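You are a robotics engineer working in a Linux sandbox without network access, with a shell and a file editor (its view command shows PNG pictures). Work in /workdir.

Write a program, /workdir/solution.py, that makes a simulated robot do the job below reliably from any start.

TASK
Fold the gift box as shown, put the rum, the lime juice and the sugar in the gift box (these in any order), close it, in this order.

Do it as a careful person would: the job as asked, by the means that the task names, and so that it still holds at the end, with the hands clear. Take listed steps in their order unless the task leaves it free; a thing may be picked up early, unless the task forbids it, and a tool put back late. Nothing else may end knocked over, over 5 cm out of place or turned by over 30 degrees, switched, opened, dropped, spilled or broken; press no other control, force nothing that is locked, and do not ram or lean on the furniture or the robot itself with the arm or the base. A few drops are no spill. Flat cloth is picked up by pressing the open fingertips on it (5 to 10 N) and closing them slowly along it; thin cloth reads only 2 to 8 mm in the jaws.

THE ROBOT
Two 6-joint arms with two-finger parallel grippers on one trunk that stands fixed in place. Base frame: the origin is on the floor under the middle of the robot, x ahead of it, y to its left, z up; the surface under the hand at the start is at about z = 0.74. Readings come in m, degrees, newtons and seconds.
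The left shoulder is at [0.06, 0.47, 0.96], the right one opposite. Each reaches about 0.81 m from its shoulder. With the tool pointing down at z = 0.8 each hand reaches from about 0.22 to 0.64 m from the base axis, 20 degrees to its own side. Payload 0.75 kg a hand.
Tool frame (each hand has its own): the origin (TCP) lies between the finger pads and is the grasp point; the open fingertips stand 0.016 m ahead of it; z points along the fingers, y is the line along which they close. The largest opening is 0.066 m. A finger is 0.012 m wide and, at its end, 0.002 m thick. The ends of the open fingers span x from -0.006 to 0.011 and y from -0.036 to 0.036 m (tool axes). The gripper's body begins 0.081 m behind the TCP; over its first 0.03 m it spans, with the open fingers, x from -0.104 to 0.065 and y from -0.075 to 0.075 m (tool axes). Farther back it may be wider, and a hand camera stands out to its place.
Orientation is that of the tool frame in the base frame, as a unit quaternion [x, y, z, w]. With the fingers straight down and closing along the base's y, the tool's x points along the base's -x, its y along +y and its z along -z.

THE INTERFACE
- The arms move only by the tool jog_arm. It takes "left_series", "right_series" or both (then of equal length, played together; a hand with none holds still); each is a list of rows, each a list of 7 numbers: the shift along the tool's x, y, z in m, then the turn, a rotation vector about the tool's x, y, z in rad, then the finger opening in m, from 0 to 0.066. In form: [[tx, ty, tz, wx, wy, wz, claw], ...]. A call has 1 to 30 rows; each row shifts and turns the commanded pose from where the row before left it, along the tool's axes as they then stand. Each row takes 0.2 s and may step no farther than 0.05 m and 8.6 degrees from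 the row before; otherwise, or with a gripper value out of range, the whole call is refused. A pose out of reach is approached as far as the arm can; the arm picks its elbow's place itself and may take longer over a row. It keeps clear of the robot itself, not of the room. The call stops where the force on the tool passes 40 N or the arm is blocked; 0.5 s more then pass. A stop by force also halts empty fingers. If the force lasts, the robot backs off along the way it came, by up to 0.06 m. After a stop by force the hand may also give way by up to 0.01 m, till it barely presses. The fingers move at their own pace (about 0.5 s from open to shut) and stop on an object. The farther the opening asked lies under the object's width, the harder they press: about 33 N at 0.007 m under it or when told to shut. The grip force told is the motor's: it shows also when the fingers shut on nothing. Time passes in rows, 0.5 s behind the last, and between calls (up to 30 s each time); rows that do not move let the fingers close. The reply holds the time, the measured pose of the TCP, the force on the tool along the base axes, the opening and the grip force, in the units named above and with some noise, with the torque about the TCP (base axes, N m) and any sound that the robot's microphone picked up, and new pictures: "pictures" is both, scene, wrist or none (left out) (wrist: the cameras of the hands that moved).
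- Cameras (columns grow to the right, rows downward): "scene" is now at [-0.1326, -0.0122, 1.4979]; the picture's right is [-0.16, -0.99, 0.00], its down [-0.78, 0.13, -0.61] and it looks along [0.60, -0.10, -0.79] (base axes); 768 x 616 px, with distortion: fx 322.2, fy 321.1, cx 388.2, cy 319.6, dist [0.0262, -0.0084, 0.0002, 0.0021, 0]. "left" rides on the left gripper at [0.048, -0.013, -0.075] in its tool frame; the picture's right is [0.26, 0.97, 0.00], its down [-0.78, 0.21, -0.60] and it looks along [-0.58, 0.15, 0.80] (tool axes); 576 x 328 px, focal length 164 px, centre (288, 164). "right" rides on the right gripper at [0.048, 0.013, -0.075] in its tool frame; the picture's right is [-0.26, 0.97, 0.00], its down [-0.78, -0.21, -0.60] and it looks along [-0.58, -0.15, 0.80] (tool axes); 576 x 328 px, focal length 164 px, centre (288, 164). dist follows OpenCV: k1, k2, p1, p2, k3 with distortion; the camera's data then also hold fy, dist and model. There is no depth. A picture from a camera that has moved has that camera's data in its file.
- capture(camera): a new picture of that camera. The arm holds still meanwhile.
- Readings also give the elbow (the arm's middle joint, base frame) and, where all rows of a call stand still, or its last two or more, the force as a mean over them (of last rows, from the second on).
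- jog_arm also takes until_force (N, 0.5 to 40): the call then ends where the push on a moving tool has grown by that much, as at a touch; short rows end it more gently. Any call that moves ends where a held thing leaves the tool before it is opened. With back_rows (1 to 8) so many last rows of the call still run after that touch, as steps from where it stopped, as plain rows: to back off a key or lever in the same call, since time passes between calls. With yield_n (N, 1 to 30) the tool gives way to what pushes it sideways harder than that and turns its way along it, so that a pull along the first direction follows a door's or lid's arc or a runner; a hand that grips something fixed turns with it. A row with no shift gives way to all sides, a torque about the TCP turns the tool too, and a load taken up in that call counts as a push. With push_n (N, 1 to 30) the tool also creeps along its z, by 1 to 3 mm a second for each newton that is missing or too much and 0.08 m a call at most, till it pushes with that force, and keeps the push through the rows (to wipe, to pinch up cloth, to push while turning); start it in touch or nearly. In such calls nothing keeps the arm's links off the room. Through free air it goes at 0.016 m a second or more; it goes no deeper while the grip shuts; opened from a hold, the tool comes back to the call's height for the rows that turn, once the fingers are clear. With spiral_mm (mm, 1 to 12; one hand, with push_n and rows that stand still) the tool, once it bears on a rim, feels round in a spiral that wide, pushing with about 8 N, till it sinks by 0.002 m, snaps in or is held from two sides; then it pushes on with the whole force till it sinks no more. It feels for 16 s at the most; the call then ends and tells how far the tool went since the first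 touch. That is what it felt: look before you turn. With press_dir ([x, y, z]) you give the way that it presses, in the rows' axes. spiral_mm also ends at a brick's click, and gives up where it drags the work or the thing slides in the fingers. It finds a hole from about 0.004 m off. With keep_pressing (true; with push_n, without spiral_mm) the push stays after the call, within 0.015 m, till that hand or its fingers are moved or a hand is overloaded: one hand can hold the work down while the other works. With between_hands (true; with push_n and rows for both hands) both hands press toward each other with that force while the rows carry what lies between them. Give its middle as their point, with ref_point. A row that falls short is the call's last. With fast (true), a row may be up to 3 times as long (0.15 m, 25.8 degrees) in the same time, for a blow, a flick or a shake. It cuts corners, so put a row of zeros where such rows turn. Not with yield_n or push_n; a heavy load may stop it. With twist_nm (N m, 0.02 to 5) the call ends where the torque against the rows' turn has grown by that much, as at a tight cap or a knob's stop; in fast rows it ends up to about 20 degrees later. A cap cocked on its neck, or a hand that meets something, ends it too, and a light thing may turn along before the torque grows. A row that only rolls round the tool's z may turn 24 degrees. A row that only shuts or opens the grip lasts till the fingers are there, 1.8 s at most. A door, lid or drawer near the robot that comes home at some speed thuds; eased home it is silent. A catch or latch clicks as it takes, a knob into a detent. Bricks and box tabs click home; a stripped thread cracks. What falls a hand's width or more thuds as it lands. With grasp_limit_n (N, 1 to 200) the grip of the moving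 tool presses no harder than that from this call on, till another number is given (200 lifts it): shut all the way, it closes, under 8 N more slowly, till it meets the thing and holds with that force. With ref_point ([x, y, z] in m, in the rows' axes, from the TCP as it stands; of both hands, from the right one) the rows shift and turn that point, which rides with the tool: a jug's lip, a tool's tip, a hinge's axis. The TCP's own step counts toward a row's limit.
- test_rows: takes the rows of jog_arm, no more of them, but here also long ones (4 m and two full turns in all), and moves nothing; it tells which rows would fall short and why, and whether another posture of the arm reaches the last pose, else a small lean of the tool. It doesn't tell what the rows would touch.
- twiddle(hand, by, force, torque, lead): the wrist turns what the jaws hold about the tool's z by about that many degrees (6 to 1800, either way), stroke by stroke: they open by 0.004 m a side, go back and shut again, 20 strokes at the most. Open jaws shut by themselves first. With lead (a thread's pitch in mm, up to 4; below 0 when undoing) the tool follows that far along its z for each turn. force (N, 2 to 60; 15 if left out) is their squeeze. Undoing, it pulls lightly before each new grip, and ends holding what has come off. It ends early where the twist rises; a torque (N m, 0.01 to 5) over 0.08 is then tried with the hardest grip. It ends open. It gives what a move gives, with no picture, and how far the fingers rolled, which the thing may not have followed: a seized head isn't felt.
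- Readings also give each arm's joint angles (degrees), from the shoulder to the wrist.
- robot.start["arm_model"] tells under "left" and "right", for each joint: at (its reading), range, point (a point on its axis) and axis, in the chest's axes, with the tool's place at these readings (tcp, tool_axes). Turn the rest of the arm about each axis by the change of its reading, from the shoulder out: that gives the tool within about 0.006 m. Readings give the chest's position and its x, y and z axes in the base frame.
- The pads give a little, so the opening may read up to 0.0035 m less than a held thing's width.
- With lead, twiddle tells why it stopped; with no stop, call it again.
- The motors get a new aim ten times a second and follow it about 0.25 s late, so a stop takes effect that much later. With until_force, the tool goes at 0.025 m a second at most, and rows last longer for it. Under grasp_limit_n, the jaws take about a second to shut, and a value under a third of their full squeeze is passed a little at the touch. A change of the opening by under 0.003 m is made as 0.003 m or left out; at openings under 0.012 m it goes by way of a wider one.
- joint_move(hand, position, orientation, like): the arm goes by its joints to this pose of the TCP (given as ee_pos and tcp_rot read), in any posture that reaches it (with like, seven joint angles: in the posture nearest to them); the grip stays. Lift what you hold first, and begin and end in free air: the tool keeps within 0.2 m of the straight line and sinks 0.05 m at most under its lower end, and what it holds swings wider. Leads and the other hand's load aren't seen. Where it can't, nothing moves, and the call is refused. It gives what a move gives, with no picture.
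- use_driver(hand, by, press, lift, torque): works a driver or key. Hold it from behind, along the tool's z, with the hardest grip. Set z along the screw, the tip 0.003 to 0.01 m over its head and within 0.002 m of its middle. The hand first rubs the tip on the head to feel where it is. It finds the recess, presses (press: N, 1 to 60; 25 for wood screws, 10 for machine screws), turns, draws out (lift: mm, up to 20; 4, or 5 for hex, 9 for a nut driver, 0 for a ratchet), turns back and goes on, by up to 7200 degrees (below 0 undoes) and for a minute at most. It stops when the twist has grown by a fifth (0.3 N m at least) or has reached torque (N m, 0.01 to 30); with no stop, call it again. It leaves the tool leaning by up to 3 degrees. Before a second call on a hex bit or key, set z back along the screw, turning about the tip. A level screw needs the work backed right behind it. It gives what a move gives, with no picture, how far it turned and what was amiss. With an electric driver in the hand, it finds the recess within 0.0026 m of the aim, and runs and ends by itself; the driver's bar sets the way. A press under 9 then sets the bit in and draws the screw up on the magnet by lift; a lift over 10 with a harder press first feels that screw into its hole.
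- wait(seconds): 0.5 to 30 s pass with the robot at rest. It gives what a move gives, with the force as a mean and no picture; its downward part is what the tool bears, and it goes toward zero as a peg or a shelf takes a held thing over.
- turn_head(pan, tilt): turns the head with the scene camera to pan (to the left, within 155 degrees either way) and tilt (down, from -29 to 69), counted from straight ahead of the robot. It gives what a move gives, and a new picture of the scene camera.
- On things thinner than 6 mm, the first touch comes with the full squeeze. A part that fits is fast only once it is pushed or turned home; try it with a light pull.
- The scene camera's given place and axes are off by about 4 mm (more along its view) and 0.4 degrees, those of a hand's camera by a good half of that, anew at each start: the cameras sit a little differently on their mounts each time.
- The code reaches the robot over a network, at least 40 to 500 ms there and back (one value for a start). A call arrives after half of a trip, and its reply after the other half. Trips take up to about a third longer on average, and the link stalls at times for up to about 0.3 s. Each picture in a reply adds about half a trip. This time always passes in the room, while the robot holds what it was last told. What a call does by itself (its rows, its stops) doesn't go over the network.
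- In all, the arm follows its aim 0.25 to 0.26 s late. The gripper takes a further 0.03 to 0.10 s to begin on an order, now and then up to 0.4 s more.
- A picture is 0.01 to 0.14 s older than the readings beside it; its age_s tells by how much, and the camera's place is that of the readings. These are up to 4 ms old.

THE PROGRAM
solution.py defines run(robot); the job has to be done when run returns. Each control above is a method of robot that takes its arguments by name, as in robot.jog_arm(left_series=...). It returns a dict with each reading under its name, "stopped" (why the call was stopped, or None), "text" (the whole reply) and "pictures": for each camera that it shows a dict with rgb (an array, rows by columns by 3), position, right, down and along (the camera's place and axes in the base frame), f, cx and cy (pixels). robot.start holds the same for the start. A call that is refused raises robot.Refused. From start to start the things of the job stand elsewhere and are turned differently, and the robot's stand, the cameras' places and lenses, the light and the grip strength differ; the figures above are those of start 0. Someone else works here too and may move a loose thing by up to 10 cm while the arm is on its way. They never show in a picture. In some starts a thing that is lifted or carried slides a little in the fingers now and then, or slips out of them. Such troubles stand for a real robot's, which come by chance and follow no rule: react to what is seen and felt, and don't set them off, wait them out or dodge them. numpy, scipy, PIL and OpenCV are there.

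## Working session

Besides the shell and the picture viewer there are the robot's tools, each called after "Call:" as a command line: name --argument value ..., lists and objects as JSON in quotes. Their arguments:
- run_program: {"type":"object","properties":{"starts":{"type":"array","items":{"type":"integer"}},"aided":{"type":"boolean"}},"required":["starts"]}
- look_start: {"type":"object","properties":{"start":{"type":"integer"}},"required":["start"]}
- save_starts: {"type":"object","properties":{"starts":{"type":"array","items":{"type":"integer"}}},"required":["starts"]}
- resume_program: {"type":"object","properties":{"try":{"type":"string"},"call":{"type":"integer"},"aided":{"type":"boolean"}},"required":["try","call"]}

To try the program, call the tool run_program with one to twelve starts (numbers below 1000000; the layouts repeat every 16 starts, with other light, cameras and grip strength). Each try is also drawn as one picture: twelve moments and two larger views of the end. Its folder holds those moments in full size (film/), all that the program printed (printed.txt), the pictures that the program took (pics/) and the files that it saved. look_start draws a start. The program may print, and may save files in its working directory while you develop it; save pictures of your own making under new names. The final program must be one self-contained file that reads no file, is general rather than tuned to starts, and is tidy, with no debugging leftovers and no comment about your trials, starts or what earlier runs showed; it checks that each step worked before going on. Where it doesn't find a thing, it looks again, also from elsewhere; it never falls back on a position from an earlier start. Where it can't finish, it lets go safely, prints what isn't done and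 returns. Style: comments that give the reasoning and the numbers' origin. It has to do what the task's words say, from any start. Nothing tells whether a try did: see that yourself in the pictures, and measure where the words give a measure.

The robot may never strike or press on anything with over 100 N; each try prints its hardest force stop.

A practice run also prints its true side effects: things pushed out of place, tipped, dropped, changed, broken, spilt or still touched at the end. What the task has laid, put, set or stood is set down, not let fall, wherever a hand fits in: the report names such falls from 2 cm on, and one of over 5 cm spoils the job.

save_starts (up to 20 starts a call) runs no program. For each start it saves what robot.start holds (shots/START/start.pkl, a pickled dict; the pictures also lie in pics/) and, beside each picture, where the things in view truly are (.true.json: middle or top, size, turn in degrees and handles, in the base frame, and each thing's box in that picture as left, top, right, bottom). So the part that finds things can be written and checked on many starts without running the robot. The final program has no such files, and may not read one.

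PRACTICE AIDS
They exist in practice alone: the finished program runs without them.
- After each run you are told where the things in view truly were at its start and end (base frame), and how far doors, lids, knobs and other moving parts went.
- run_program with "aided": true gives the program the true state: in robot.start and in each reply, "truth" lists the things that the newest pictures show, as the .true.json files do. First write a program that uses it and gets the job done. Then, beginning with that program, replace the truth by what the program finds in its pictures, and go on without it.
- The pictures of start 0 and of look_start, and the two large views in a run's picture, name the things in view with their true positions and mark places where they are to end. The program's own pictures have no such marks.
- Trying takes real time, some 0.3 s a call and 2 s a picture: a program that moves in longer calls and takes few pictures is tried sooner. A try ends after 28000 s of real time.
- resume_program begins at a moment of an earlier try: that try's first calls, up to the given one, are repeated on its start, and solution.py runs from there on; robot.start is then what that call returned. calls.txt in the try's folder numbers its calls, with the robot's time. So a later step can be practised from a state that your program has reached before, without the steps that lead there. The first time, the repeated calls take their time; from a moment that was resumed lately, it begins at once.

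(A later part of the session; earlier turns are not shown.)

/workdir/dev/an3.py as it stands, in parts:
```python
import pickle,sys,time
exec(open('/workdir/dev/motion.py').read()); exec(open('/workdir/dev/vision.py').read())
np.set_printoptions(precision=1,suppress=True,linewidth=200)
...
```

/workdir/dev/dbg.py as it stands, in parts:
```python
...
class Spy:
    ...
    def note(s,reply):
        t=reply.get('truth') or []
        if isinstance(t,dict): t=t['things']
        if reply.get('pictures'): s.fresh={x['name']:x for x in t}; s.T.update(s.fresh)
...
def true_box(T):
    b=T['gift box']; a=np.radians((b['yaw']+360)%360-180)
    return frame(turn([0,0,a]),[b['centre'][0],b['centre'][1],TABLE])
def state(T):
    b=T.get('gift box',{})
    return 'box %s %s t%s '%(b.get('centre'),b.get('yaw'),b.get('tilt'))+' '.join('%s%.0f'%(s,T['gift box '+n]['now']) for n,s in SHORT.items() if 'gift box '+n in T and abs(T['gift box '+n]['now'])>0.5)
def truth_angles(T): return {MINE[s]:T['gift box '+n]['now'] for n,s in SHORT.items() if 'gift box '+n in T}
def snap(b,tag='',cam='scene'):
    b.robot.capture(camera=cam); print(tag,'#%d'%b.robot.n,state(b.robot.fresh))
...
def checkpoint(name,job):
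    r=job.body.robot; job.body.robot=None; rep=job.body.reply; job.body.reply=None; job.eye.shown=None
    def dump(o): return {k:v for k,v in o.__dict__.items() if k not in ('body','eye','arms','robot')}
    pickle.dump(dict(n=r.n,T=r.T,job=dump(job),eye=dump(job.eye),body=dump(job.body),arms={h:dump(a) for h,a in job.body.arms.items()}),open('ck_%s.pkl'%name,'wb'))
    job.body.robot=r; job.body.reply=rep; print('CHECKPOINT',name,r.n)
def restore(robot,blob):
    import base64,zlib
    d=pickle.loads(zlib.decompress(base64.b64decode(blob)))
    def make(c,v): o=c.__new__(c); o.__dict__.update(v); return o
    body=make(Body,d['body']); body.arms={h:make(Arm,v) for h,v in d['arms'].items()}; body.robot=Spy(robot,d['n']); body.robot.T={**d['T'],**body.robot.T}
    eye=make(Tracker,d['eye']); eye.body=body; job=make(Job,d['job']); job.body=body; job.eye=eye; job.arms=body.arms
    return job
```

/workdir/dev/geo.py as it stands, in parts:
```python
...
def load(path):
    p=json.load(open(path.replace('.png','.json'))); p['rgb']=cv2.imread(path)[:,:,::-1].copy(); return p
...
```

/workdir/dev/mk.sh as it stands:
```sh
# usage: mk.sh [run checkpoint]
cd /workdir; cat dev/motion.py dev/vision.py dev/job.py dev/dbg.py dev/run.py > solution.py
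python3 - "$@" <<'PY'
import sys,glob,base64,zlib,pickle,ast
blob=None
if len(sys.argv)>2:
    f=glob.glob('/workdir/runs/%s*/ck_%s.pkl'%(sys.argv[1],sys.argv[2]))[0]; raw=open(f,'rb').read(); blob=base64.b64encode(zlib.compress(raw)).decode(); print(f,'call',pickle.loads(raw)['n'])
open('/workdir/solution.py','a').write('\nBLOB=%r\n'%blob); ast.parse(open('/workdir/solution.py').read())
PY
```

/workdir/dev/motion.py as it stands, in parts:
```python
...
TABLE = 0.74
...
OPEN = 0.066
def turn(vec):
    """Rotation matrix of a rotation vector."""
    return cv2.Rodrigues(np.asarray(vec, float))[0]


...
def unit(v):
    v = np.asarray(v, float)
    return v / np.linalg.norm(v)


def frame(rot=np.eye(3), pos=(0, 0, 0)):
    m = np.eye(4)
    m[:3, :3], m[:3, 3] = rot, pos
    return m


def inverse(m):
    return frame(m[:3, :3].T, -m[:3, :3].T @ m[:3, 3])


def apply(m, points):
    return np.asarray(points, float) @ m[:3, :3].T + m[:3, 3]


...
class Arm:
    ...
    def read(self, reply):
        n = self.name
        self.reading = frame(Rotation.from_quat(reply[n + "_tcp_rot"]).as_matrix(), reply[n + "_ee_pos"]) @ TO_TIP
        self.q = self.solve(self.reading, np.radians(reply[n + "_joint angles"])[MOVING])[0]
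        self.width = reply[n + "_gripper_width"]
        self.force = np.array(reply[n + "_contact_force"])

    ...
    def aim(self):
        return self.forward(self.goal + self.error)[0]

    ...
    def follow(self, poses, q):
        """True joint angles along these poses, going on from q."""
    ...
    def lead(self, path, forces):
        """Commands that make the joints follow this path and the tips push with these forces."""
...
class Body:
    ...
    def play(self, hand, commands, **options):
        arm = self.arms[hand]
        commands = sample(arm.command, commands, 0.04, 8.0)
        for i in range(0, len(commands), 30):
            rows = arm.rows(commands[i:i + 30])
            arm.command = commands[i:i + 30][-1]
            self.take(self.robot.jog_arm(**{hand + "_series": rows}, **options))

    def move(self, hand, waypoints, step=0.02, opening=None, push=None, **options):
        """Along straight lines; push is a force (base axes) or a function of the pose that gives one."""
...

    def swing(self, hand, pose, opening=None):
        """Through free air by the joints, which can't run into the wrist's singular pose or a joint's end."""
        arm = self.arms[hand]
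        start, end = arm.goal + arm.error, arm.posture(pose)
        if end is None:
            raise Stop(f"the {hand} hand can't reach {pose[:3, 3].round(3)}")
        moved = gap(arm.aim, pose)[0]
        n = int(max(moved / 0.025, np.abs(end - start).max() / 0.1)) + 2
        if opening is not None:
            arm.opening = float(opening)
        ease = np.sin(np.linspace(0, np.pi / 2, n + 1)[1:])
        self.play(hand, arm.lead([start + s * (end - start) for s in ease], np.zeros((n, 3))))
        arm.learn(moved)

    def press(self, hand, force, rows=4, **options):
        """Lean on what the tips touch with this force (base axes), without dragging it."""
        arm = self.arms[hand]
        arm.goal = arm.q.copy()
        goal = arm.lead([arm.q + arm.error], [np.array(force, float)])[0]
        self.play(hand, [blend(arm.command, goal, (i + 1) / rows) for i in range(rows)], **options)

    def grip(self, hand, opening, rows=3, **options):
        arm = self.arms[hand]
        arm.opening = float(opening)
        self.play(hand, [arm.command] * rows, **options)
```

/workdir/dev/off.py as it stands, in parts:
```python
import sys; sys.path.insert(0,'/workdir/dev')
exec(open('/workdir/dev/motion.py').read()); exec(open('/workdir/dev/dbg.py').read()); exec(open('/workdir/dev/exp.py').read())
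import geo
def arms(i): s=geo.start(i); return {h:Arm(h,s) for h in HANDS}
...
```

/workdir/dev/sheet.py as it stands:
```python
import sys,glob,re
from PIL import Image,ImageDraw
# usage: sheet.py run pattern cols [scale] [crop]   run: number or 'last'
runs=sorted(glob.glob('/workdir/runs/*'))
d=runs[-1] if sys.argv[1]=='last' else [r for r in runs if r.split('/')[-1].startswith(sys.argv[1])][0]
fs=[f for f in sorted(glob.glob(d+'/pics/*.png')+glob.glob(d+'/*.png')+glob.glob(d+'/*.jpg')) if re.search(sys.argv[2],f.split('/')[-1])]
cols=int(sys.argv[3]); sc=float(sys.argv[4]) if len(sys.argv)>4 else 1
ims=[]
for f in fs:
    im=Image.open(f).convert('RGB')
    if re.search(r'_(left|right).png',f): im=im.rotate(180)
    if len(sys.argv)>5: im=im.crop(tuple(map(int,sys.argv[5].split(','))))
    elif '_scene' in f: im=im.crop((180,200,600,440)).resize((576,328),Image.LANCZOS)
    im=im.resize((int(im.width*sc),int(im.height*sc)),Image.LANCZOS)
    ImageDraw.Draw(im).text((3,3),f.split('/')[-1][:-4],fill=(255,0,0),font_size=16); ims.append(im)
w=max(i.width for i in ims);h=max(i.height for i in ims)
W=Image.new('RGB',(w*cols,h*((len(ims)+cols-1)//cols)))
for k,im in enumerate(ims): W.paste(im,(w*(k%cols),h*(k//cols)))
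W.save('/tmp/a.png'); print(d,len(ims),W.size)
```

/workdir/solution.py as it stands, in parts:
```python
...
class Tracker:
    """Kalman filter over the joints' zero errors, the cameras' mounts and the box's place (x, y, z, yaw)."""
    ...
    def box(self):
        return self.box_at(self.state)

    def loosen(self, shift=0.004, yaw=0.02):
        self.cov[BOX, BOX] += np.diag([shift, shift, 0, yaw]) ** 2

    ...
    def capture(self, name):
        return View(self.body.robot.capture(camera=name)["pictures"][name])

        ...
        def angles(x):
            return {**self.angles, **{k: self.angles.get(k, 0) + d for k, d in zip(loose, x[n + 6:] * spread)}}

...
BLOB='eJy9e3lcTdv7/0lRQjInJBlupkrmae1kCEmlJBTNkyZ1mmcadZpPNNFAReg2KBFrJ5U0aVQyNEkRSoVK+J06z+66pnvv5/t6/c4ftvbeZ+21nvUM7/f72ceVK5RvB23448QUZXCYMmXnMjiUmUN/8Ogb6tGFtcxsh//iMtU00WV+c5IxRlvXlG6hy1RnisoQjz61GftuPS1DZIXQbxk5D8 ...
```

View /tmp/a.png

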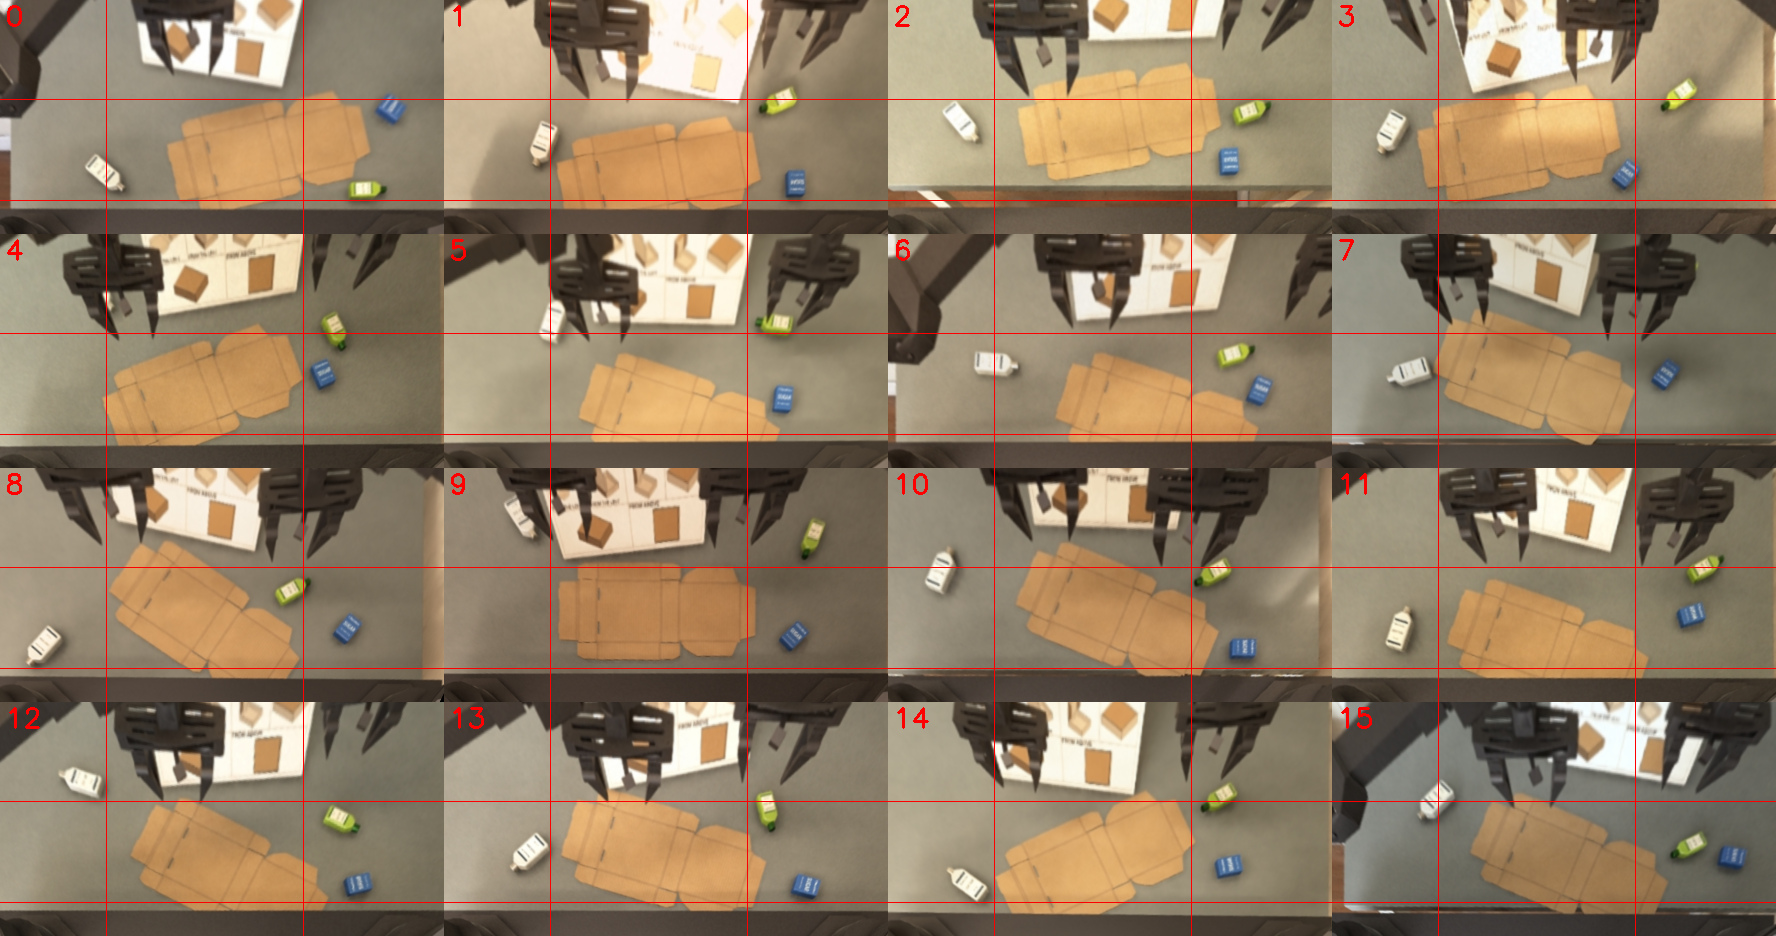

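```bash
cd /workdir; cp dev/job.py dev/job_old.py; cat > dev/job.py <<'E'


U, V, UP = np.eye(3)
OWN = {"left": 1, "right": -1}


def spin(axis, degrees):
    return turn(np.asarray(axis, float) * np.radians(degrees))


def tool(lean_u, lean_v, az):
    """Orientation with the wrist leaning by these degrees toward +u and +v; the fingers close toward azimuth az."""
    z = -unit([np.tan(np.radians(lean_u)), np.tan(np.radians(lean_v)), 1])
    y = np.array([np.cos(np.radians(az)), np.sin(np.radians(az)), 0])
    y = unit(y - z * (y @ z))
    return np.c_[np.cross(y, z), y, z]


def astride(out, side, roll, lean):
    """Orientation that closes across a crease: finger `side` is the outer one, the wrist is rolled outward by
    `roll` and leans along the crease (toward UP x out) by `lean` degrees."""
    y = side * out
    return spin(np.cross(UP, out), roll) @ spin(out, -lean) @ np.c_[np.cross(y, -UP), y, -UP]


def heel(rot):
    """From the middle of a fingertip to its lower corner (mm)."""
    return rot[:, 0] * np.clip(2.5 - 100 * rot[2, 0], -6, 11)


def radial(out, degrees, r, off=0.0):
    """The point r along a panel that is folded up by this angle, and off its middle plane on the outer side."""
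    c, s = np.cos(np.radians(degrees)), np.sin(np.radians(degrees))
    return out * (r * c + off * s) + UP * (r * s - off * c)


class Job:
    def __init__(self, robot):
        self.body = Body(robot)
        self.arms = self.body.arms
        self.eye = Tracker(self.body)

    def at(self, place, rot):
        """Pose for a place (mm) and an orientation in the box's axes."""
        return self.eye.box @ frame(rot, np.array(place, float) / 1000)

    def where(self, hand):
        return apply(inverse(self.eye.box), self.arms[hand].pose[:3, 3]) * 1000

    def force(self, force):
        return self.eye.box[:3, :3] @ np.asarray(force, float)

    def rise(self, hand, height):
        pose = self.arms[hand].aim
        if pose[2, 3] < TABLE + height / 1000:
            self.body.move(hand, [frame(pose[:3, :3], [*pose[:2, 3], TABLE + height / 1000])], 0.015)

    def park(self, hand):
        self.rise(hand, 110)
        self.body.swing(hand, frame(tool(0, 0, 90), [0.33, OWN[hand] * 0.42, TABLE + 0.22]))

    def calibrate(self, hand):
        s = OWN[hand]
        for x, y, z, lean_u, lean_v, az in ((300, 130, 150, 15, 0, 50), (340, 220, 120, 0, 0, 0), (350, 100, 110, 0, 30, 0),
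                                            (400, 130, 110, -25, 10, 80), (430, 180, 100, 0, 10, 20), (330, 40, 100, -10, 35, -20)):
            self.body.swing(hand, frame(tool(lean_u, s * lean_v, 90 + s * (az - 90)), [x / 1000, s * y / 1000, TABLE + z / 1000]))
            self.eye.look(hand, tries=6)
        self.park(hand)

    def over(self, hand, place, rot, opening, height=85):
        """Brings the hand over a place, above everything that stands."""
        self.rise(hand, height)
        self.body.swing(hand, self.at([*place[:2], height], rot), opening / 1000)

    def look(self, hand):
        self.eye.loosen()
        return self.eye.look(hand, tries=3)

    def settle(self, hand, pose, within=0.0012):
        """Corrects for where the joints' friction left the hand."""
        arm = self.arms[hand]
        self.body.move(hand, [pose], 0.008)
        for _ in range(2):
            miss = pose[:3, 3] - arm.pose[:3, 3]
            if np.linalg.norm(miss[:2]) < within:
                break
            self.body.move(hand, [frame(pos=miss * [0.8, 0.8, 0]) @ arm.aim] * 2)

    def hold(self, hand, u, v, lean_u=-10, lean_v=30, force=10):
        """Pins the board down with the shut fingers."""
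        rot = tool(lean_u, OWN[hand] * lean_v, 90)
        place = np.array([u, v, 3.0]) - heel(rot)
        self.over(hand, place, rot, 0)
        self.body.move(hand, [self.at(place + 10 * UP, rot)], 0.012)
        self.body.move(hand, [self.at(place, rot)], 0.003, push=-3 * UP)
        self.body.press(hand, -force * UP)
        note('hold', self.where(hand) - place, self.arms[hand].force)

    def pinch(self, hand, crease, out, width, side, squeeze, upto, lean=0.0, down=12):
        arm, body = self.arms[hand], self.body
        crease = np.array(crease, float)
        opening = min(66, width + 13)
        level = np.degrees(np.arcsin(3 / opening))
        middle = crease + out * (width + 2.5 - opening / 2)
        skew = spin(UP, lean * side)
        rot = lambda roll: spin(np.cross(UP, out), level + roll) @ skew @ astride(out, side, 0, lean)
        self.over(hand, middle, rot(1), opening, 75)
        body.move(hand, [self.at(middle + 30 * UP, rot(1))], 0.012, grasp_limit_n=200)
        self.look(hand)
        self.settle(hand, self.at(middle + 9 * UP, rot(1)))
        body.move(hand, [frame(pos=[0, 0, TABLE + 0.0016 - arm.aim[2, 3]]) @ arm.aim], 0.003, push=-3 * UP)
        body.move(hand, [self.at([*self.where(hand)[:2], 1.6], rot(-0.3))] * 3, push=-down * UP)
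        body.grip(hand, 0, 8, grasp_limit_n=squeeze)
        half = arm.width * 500
        note('pinch', self.where(hand) - middle, 2 * half)
        pivot = self.where(hand) - half * out
        arc = lambda angles: [self.at(pivot + radial(out, t, half), rot(-t)) for t in angles]
        body.move(hand, arc(np.arange(2, upto + 1, 2)), push=-down * UP)
        note('rolled', arm.width * 1000)
        snap(body, '   held', hand)
        arm.opening = OPEN
        body.move(hand, arc(np.linspace(upto, 18, 7)), push=-5 * UP, grasp_limit_n=200)
        body.move(hand, [self.at(pivot + radial(out, 18, half) + 5 * out + 14 * UP, rot(-12))], 0.004)
        self.rise(hand, 60)

    def sweep(self, hand, crease, out, width, side, start, upto, roll=15, lean=0.0, end_roll=0, dwell=2.0):
        """Folds a panel that already stands a little off the table with the inner face of the outer finger."""
        body, crease = self.body, np.array([*crease, 1.5])
        depth = np.clip((radial(out, start, width, 1.5)[2] - 2) / np.cos(np.radians(roll)), 6, 15)

        def pose(angle, shift=np.zeros(3)):
            rho = np.interp(angle, [50, 130], [roll, end_roll])
            rot = astride(out, side, rho, lean)
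            inset = np.interp(angle, [start, 70], [depth, 11])
            tip = radial(out, angle, width, 1.5) - inset * radial(out, max(angle, 90 - rho), 1)
            return self.at(crease + tip + shift - heel(rot) - 33 * side * rot[:, 1], rot)

        def push(angle):
            return self.force(radial(out, angle + 90, 1.2 + angle / 40) - out * np.interp(angle, [35, 70], [3, 0]))

        first = inverse(self.eye.box) @ pose(start, 10 * out)
        self.over(hand, first[:3, 3] * 1000, first[:3, :3], 66, 90)
        body.move(hand, [pose(start, 10 * out + 30 * UP)], 0.012)
        self.look(hand)
        body.move(hand, [pose(start, 10 * out), pose(start, 2 * out)], 0.005)
        note('sweep', 1000 * (self.arms[hand].pose - pose(start, 2 * out))[:3, 3])
        body.move(hand, [pose(start)] * 3, push=push(start))
        for part in np.array_split(np.linspace(start, upto, 40)[1:], 3):
            body.trace(hand, [pose(a) for a in part], [push(a) for a in part])
            snap(body, '   at %.0f' % part[-1], hand)
        body.robot.wait(seconds=dwell)
        back = np.linspace(upto, 70, 12)[1:]
        body.move(hand, [pose(a) for a in back])
        self.rise(hand, 85)

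    def tuck_ear(self, hand, su, sv, upto=140, lean_u=0, lean_v=20):
        """Swings an ear of a standing side inward with the shut fingers."""
        rot = tool(lean_u, sv * lean_v, 90)

        def place(angle):
            c, s = np.cos(np.radians(angle)), np.sin(np.radians(angle))
            off = 1.5 + 14 * abs(c) + 2 * abs(s)
            return np.array([su * (91.5 - 36 * s + off * c), sv * (93.1 + 36 * c + off * s), 16]) - 2.5 * rot[:, 0]

        first = place(-25)
        self.over(hand, first, rot, 0)
        self.body.move(hand, [self.at(first, rot)], 0.012)
        self.body.move(hand, [self.at(place(a), rot) for a in np.linspace(-25, upto, 20)[1:]])
        snap(self.body, '   ear', hand)
        self.body.move(hand, [self.at(place(a), rot) for a in np.linspace(upto, 65, 7)[1:]])
        self.rise(hand, 85)
E
python3 - <<'E'
import re
s=open('/workdir/dev/motion.py').read()
s=s.replace('''    def swing(self, hand, pose, opening=None):''','''    def trace(self, hand, poses, forces, **options):
        """One row a pose, each with the force (base axes) that the tips are to exert there."""
        arm = self.arms[hand]
        self.play(hand, arm.lead(arm.follow(poses, arm.goal + arm.error), forces), **options)

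    def swing(self, hand, pose, opening=None):''')
open('/workdir/dev/motion.py','w').write(s)
s=open('/workdir/dev/dbg.py').read()
s+='''def note(*a): print('  ',*[round(float(x),1) if isinstance(x,(float,np.floating)) else x for x in a])
_look=Tracker.look
LOOKS=[]
def spy_look(self,name,view=None,tries=1):
    view=view or self.capture(name); r=self.body.robot
    if TRUE_ANGLES: self.angles.update(truth_angles(r.T)); self.unsure={}
    rec=dict(n=r.n,name=name,state=self.state.copy(),cov=self.cov.copy(),angles=dict(self.angles),unsure=dict(self.unsure),T=dict(r.T),fresh=list(r.fresh),arms={h:(a.q.copy(),a.reading.copy(),a.width) for h,a in self.body.arms.items()})
    ok=_look(self,name,view,tries); LOOKS.append(rec); pickle.dump(LOOKS,open('looks.pkl','wb'))
    d=inverse(true_box(r.T))@self.box
    if not ok or np.abs(d[:2,3]).max()>0.003: note('look',self.last,'err',d[:2,3]*1000,np.degrees(np.arctan2(d[1,0],d[0,0])))
    return ok
Tracker.look=spy_look
TRUE_ANGLES=True
'''
open('/workdir/dev/dbg.py','w').write(s)
E
cat > dev/run.py <<'E'
def run(robot):
    j=restore(robot,BLOB); b=j.body
    try:
        j.pinch('left',[-112,93.1,0],V,58.4,1,9,46,lean=2,down=11)
        snap(b)
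        j.pinch('left',[-91.5,108,0],-U,52,-1,10,44)
        snap(b); checkpoint('side',j)
        j.hold('right',10,-60)
        j.sweep('left',[-91.5,50],-U,53.2,1,truth_angles(b.robot.T)['near side'],168,roll=15,lean=-25)
        snap(b); checkpoint('side2',j)
    except Stop as e: print(e); j.rise('left',60)
    snap(b)
E
sh dev/mk.sh 037 cal; python3 - <<'E'
exec(open('/workdir/solution.py').read())
print(astride(-U,1,15,-25)); print(astride(-U,-1,0,0))
E
```

```text
/workdir/runs/037_start9/ck_cal.pkl call 31
[[-0.1 -1.   0.2]
 [-0.9  0.  -0.4]
 [ 0.4 -0.3 -0.9]]
[[ 0.  1.  0.]
 [ 1.  0.  0.]
 [ 0.  0. -1.]]
```

Call:
resume_program --try "037_start9" --call 31 --aided true

```text
start 9: the program ran to its end; ended at 134 s after 34 calls; force stops 1, the hardest at 40 N; side effects: none; picture: runs/040_start9/film.png
truly, at the start (base frame, m): gift box middle [0.406, 0.096, 0.741], turned 180.0 degrees; rum middle [0.667, 0.404, 0.751], turned 123.0 degrees; gift box inside top [0.405, 0.094, 0.743], turned 180.0 degrees; lime juice middle [0.609, -0.444, 0.75], turned 69.0 degrees; sugar middle [0.325, -0.393, 0.751], turned -136.0 degrees; gift box front wall middle [0.406, 0.219, 0.741], turned to -0.0 degrees (shut 90.0, open 0.0); gift box wall top middle [0.407, 0.249, 0.741], turned to -0.0 degrees (shut 90.0, open 0.0); gift box right front ear middle [0.288, 0.219, 0.741], turned to -0.0 degrees (shut 90.0, open 0.0); gift box inner wall middle [0.407, 0.278, 0.741], turned to -0.0 degrees (shut 90.0, open 0.0); gift box right side middle [0.287, 0.097, 0.741], turned to 0.0 degrees (shut 90.0, open 0.0); gift box left front ear middle [0.524, 0.217, 0.741], turned to -0.0 degrees (shut 90.0, open 0.0); gift box right lid wing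 middle [0.296, -0.148, 0.741], turned to 0.0 degrees (shut 90.0, open 0.0); gift box left side middle [0.524, 0.095, 0.741], turned to 0.0 degrees (shut 90.0, open 0.0); gift box lid middle [0.404, -0.145, 0.741], turned to 0.0 degrees (shut 90.0, open 0.0); gift box right back ear middle [0.287, -0.026, 0.741], turned to 0.0 degrees (shut 90.0, open 0.0); gift box back wall middle [0.405, -0.027, 0.741], turned to -0.0 degrees (shut 90.0, open 0.0)
truly, at the end (base frame, m): gift box middle [0.41, 0.095, 0.741], turned -177.0 degrees; rum middle [0.667, 0.404, 0.751], turned 123.0 degrees; gift box inside top [0.41, 0.093, 0.743], turned -177.0 degrees; lime juice middle [0.609, -0.444, 0.75], turned 69.0 degrees; sugar middle [0.325, -0.393, 0.751], turned -136.0 degrees; gift box back wall middle [0.416, -0.028, 0.742], turned to 2.1 degrees (shut 90.0, open 0.0); gift box right front ear middle [0.289, 0.209, 0.757], turned to 19.7 degrees (shut 90.0, open 0.0); gift box left back ear middle [0.534, -0.022, 0.744], turned to 5.3 degrees (shut 90.0, open 0.0); gift box right back ear middle [0.3, -0.034, 0.75], turned to 5.1 degrees (shut 90.0, open 0.0); gift box left side middle [0.528, 0.101, 0.742], turned to 0.2 degrees (shut 90.0, open 0.0); gift box right side middle [0.293, 0.089, 0.748], turned to 13.1 degrees (shut 90.0, open 0.0); gift box front wall middle [0.404, 0.218, 0.742], turned to 0.7 degrees (shut 90.0, open 0.0); gift box wall top middle [0.402, 0.248, 0.742], turned to 0.2 degrees (shut 90.0, open 0.0); gift box inner wall middle [0.401, 0.277, 0.743], turned to -0.0 degrees (shut 90.0, open 0.0); gift box lid middle [0.422, -0.146, 0.743], turned to -2.2 degrees (shut 90.0, open 0.0); gift box left lid wing middle [0.53, -0.144, 0.744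], turned to 0.5 degrees (shut 90.0, open 0.0)
truly, parts that move: gift box front wall turns from 90 (shut) to 0 (open) degrees: -0 at the start, -8.1 to 0.7 on the way, 0.7 at the end; gift box wall top turns from 90 (shut) to 0 (open) degrees: -0 at the start, -0 to 0.2 on the way, 0.2 at the end; gift box right front ear turns from 90 (shut) to 0 (open) degrees: -0 at the start, -0 to 46.6 on the way, 19.7 at the end; gift box inner wall turns from 90 (shut) to 0 (open) degrees: -0 at the start, -0 to -0 on the way, -0 at the end; gift box right side turns from 90 (shut) to 0 (open) degrees: 0 at the start, -0.1 to 42.8 on the way, 13.1 at the end; gift box left front ear turns from 90 (shut) to 0 (open) degrees: -0 at the start, -0 to 0.3 on the way, 0.3 at the end; gift box right lid wing turns from 90 (shut) to 0 (open) degrees: 0 at the start, 0 to 0 on the way, 0 at the end; gift box left side turns from 90 (shut) to 0 (open) degrees: 0 at the start, 0 to 0.2 on the way, 0.2 at the end
   pinch [-2.4  0.1  1.5] 60.8
   rolled 57.4
   held #40 box [0.405, 0.096, 0.742] 179.0 t0 nFE47
 #44 box [0.406, 0.093, 0.742] 179.0 t0 nFE19
   look ('left', 239, 268, 0.9, True) err [3.6 2.4] 0.7
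   pinch [ 1.2 -0.1  1.3] 62.7
   rolled 51.0
   held #54 box [0.407, 0.093, 0.742] 180.0 t0 nFE36 nS42
 #58 box [0.419, 0.094, 0.78] 179.0 t7 FW-6 nFE14 nS12 BW1
CHECKPOINT side 58
   hold [-1.7  4.4  8. ] [ 9.2 11.7 19.9]
stopped in row 4 (right hand): the force on the tool passed its limit at 40 N (the readings are from after the stop); the commanded pose is now the measured one
 #65 box [0.41, 0.095, 0.741] -177.0 t0 FW1 nFE20 fBE5 nBE5 nS13 LID-2 BW2
```

```bash
cd /workdir; ls runs/040*/pics runs/040*/film | tr '\n' ' '; sed -n 1,200p runs/040*/calls.txt | cut -c1-150 | tail -28; python3 dev/sheet.py 040 '(left|scene).png' 3 1
```

```text
runs/040_start9/film: 00_65s.png 01_66s.png 02_81s.png 03_87s.png 04_92s.png 05_92s.png 06_103s.png 07_111s.png 08_118s.png 09_121s.png 10_134s.png 11_134s.png  runs/040_start9/pics: 043_scene.json 043_scene.png 046_left.json 046_left.png 055_left.json 055_left.png 060_scene.json 060_scene.png 065_left.json 065_left.png 073_left.json 073_left.png 078_scene.json 078_scene.png 086_scene.json 086_scene.png 38 81.3 s jog_arm
39 87.1 s jog_arm
40 87.2 s capture
41 89.4 s jog_arm
42 90.9 s jog_arm
43 92.3 s jog_arm
44 92.4 s capture
45 93.6 s jog_arm
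46 97.9 s jog_arm
47 99.3 s jog_arm
48 99.5 s capture
49 100.9 s jog_arm
50 102.2 s jog_arm
51 103.5 s jog_arm
52 110.5 s jog_arm
53 115.7 s jog_arm
54 115.9 s capture
55 118.3 s jog_arm
56 119.8 s jog_arm
57 121.0 s jog_arm
58 121.2 s capture
59 126.3 s jog_arm
60 128.2 s jog_arm
61 129.7 s jog_arm
62 131.2 s jog_arm
63 132.4 s jog_arm
64 133.8 s jog_arm
65 134.0 s capture
/workdir/runs/040_start9 8 (1728, 984)
```

View /tmp/a.png

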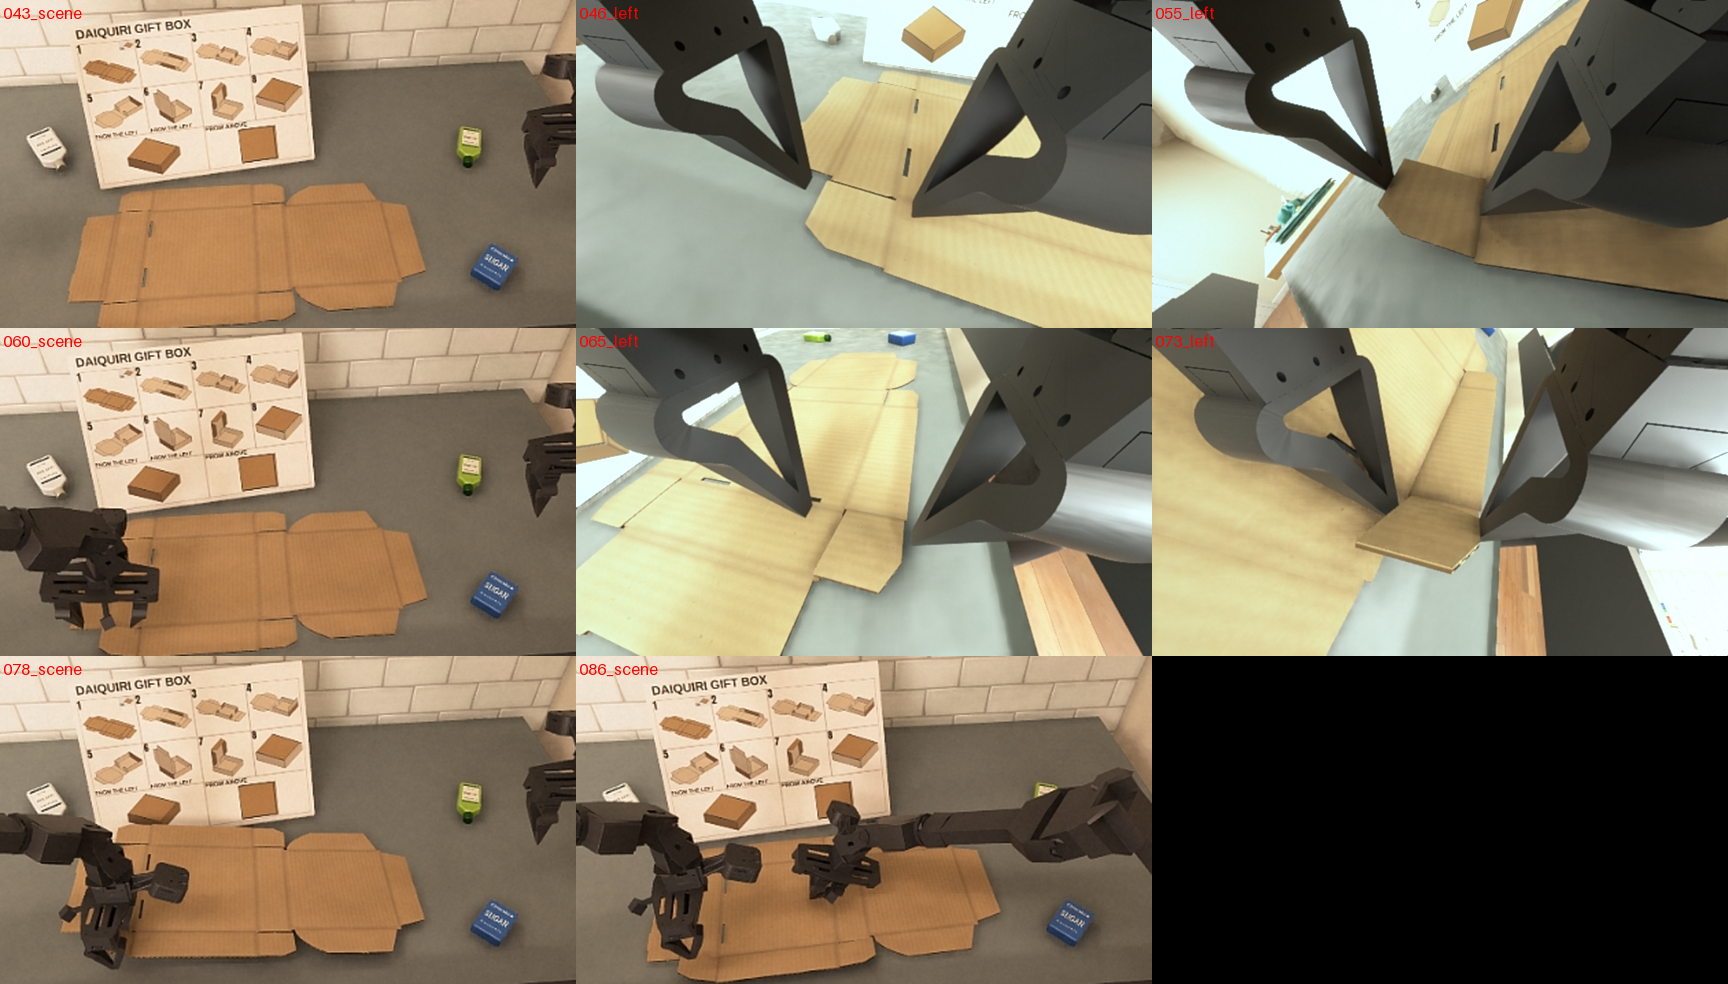

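```bash
cd /workdir; python3 -c "
from PIL import Image
import glob
fs=['runs/040_start9/film/08_118s.png','runs/040_start9/film/09_121s.png','runs/040_start9/pics/086_scene.png']
W=Image.new('RGB',(1800,600))
for i,f in enumerate(fs):
    im=Image.open(f); print(im.size); s=im.width/768
    W.paste(im.crop((int(210*s),int(310*s),int(360*s),int(460*s))).resize((600,600),Image.LANCZOS),(600*i,0))
W.save('/tmp/a.png')"; python3 -c "
import pickle,numpy as np
d=pickle.load(open('/workdir/runs/040_start9/ck_side.pkl','rb')); print(d['arms']['left']['width'],d['arms']['left']['opening'])"
```

```text
(640, 400)
(640, 400)
(768, 616)
0.0655 0.066
```

View /tmp/a.png

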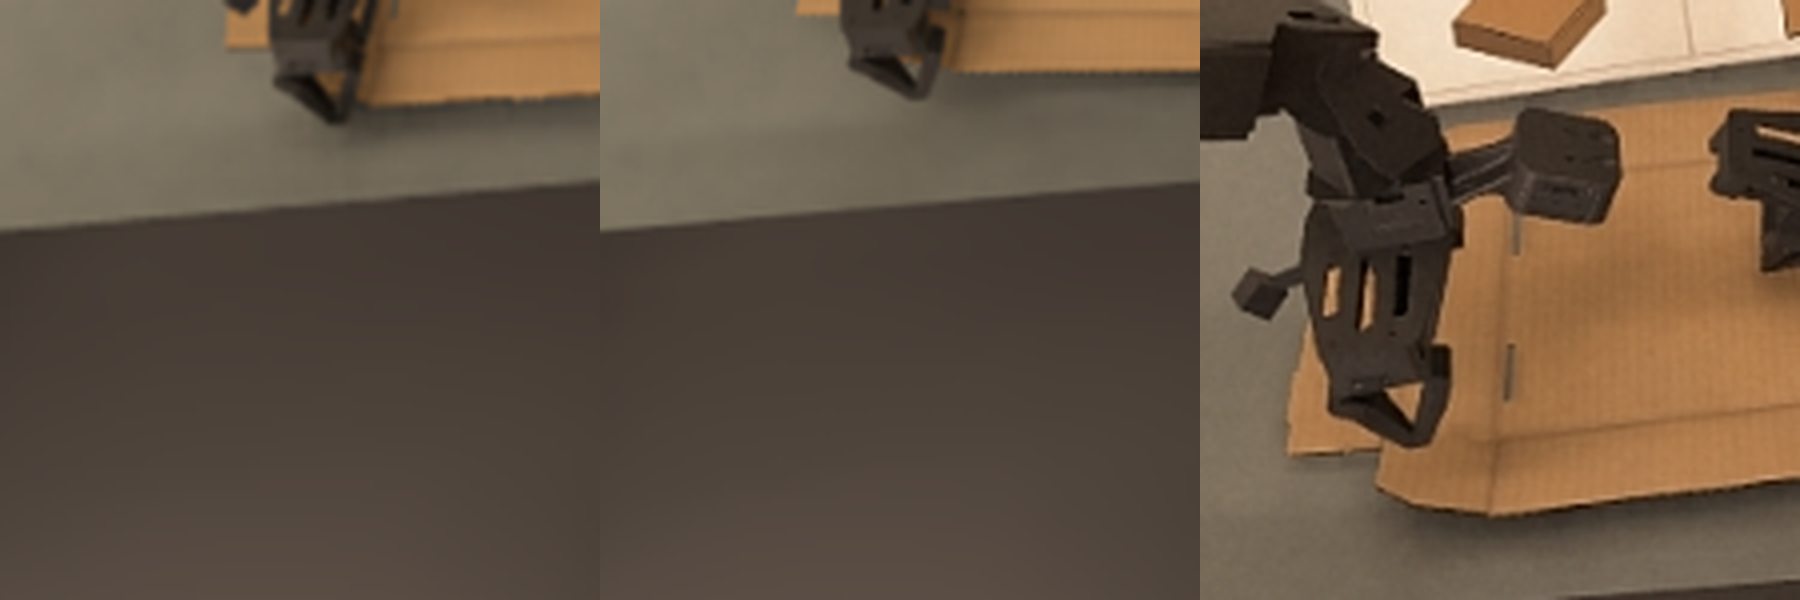

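```bash
cd /workdir; cat > dev/run.py <<'E'
def run(robot):
    j=restore(robot,BLOB); b=j.body
    snap(b,'','left'); print(j.where('left'),j.arms['left'].force)
    b.robot.wait(seconds=3); snap(b,'','left')
    b.swing('right',j.at([-110,-50,70],tool(0,-20,0)))
    snap(b,'','right')
    j.rise('left',100); snap(b,'','left'); snap(b,'','right')
E
sh dev/mk.sh 040 side
```

```text
/workdir/runs/040_start9/ck_side.pkl call 58
```

Call:
resume_program --try "040_start9" --call 58 --aided true

```text
start 9: the program ran to its end; ended at 133 s after 8 calls; force stops 0; side effects: kit box is still touched; kit box front is still touched; kit box right front ear is still touched; picture: runs/041_start9/film.png
truly, at the start (base frame, m): gift box middle [0.406, 0.096, 0.741], turned 180.0 degrees; rum middle [0.667, 0.404, 0.751], turned 123.0 degrees; gift box inside top [0.405, 0.094, 0.743], turned 180.0 degrees; lime juice middle [0.609, -0.444, 0.75], turned 69.0 degrees; sugar middle [0.325, -0.393, 0.751], turned -136.0 degrees; gift box front wall middle [0.406, 0.219, 0.741], turned to -0.0 degrees (shut 90.0, open 0.0); gift box wall top middle [0.407, 0.249, 0.741], turned to -0.0 degrees (shut 90.0, open 0.0); gift box right front ear middle [0.288, 0.219, 0.741], turned to -0.0 degrees (shut 90.0, open 0.0); gift box inner wall middle [0.407, 0.278, 0.741], turned to -0.0 degrees (shut 90.0, open 0.0); gift box right side middle [0.287, 0.097, 0.741], turned to 0.0 degrees (shut 90.0, open 0.0); gift box left front ear middle [0.524, 0.217, 0.741], turned to -0.0 degrees (shut 90.0, open 0.0); gift box right lid wing middle [0.296, -0.148, 0.741], turned to 0.0 degrees (shut 90.0, open 0.0); gift box left side middle [0.524, 0.095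, 0.741], turned to 0.0 degrees (shut 90.0, open 0.0); gift box lid middle [0.404, -0.145, 0.741], turned to 0.0 degrees (shut 90.0, open 0.0); gift box right back ear middle [0.287, -0.026, 0.741], turned to 0.0 degrees (shut 90.0, open 0.0); gift box back wall middle [0.405, -0.027, 0.741], turned to -0.0 degrees (shut 90.0, open 0.0)
truly, at the end (base frame, m): gift box middle [0.417, 0.094, 0.813], turned 179.0 degrees; rum middle [0.667, 0.404, 0.751], turned 123.0 degrees; gift box inside top [0.417, 0.092, 0.814], turned 179.0 degrees; lime juice middle [0.609, -0.444, 0.75], turned 69.0 degrees; sugar middle [0.325, -0.393, 0.751], turned -136.0 degrees; gift box right front ear middle [0.304, 0.213, 0.851], turned to 12.1 degrees (shut 90.0, open 0.0); gift box right side middle [0.299, 0.095, 0.821], turned to 11.6 degrees (shut 90.0, open 0.0); gift box right back ear middle [0.296, -0.025, 0.797], turned to -0.0 degrees (shut 90.0, open 0.0); gift box front wall middle [0.42, 0.215, 0.834], turned to -8.0 degrees (shut 90.0, open 0.0); gift box wall top middle [0.421, 0.245, 0.836], turned to 0.2 degrees (shut 90.0, open 0.0); gift box back wall middle [0.413, -0.027, 0.789], turned to 0.5 degrees (shut 90.0, open 0.0); gift box inner wall middle [0.421, 0.274, 0.838], turned to -0.0 degrees (shut 90.0, open 0.0); gift box right lid wing middle [0.302, -0.144, 0.77], turned to 0.0 degrees (shut 90.0, open 0.0); gift box lid middle [0.41, -0.143, 0.767], turned to 0.8 degrees (shut 90.0, open 0.0); gift box left front ear middle [0.538, 0.211, 0.834], turned to 0.2 degrees (shut 90.0, open 0.0); gift box left side middle [0.535, 0.091, 0.81], turned to 0.1 degrees (shut 90.0, open 0.0)
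truly, parts that move: gift box front wall turns from 90 (shut) to 0 (open) degrees: -0 at the start, -8 to 0.2 on the way, -8 at the end; gift box wall top turns from 90 (shut) to 0 (open) degrees: -0 at the start, -0 to 0.2 on the way, 0.2 at the end; gift box right front ear turns from 90 (shut) to 0 (open) degrees: -0 at the start, -0 to 46.6 on the way, 12.1 at the end; gift box inner wall turns from 90 (shut) to 0 (open) degrees: -0 at the start, -0 to -0 on the way, -0 at the end; gift box right side turns from 90 (shut) to 0 (open) degrees: 0 at the start, -0.1 to 42.8 on the way, 11.6 at the end; gift box left front ear turns from 90 (shut) to 0 (open) degrees: -0 at the start, -0 to 0.3 on the way, 0.2 at the end; gift box right lid wing turns from 90 (shut) to 0 (open) degrees: 0 at the start, 0 to 0 on the way, 0 at the end; gift box left side turns from 90 (shut) to 0 (open) degrees: 0 at the start, 0 to 0.1 on the way, 0.1 at the end
 #59 box [0.419, 0.094, 0.781] 179.0 t7 FW-6 nFE14 nS12 BW1
[-115.7  107.6   60. ] [-0.8  1.6 -6.8]
 #61 box [0.42, 0.092, 0.782] 179.0 t7 FW-6 nFE13 nS12 BW1
 #63 box [0.42, 0.091, 0.783] 179.0 t7 FW-6 nFE13 nS12 LID1 BW1
 #65 box [0.416, 0.093, 0.813] 179.0 t12 FW-8 nFE12 nS12 LID1
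 #66 box [0.417, 0.094, 0.813] 179.0 t12 FW-8 nFE12 nS12 LID1
```

```bash
cd /workdir; python3 dev/sheet.py last '(left|right).png' 2 1.5
```

```text
/workdir/runs/041_start9 5 (1728, 1476)
```

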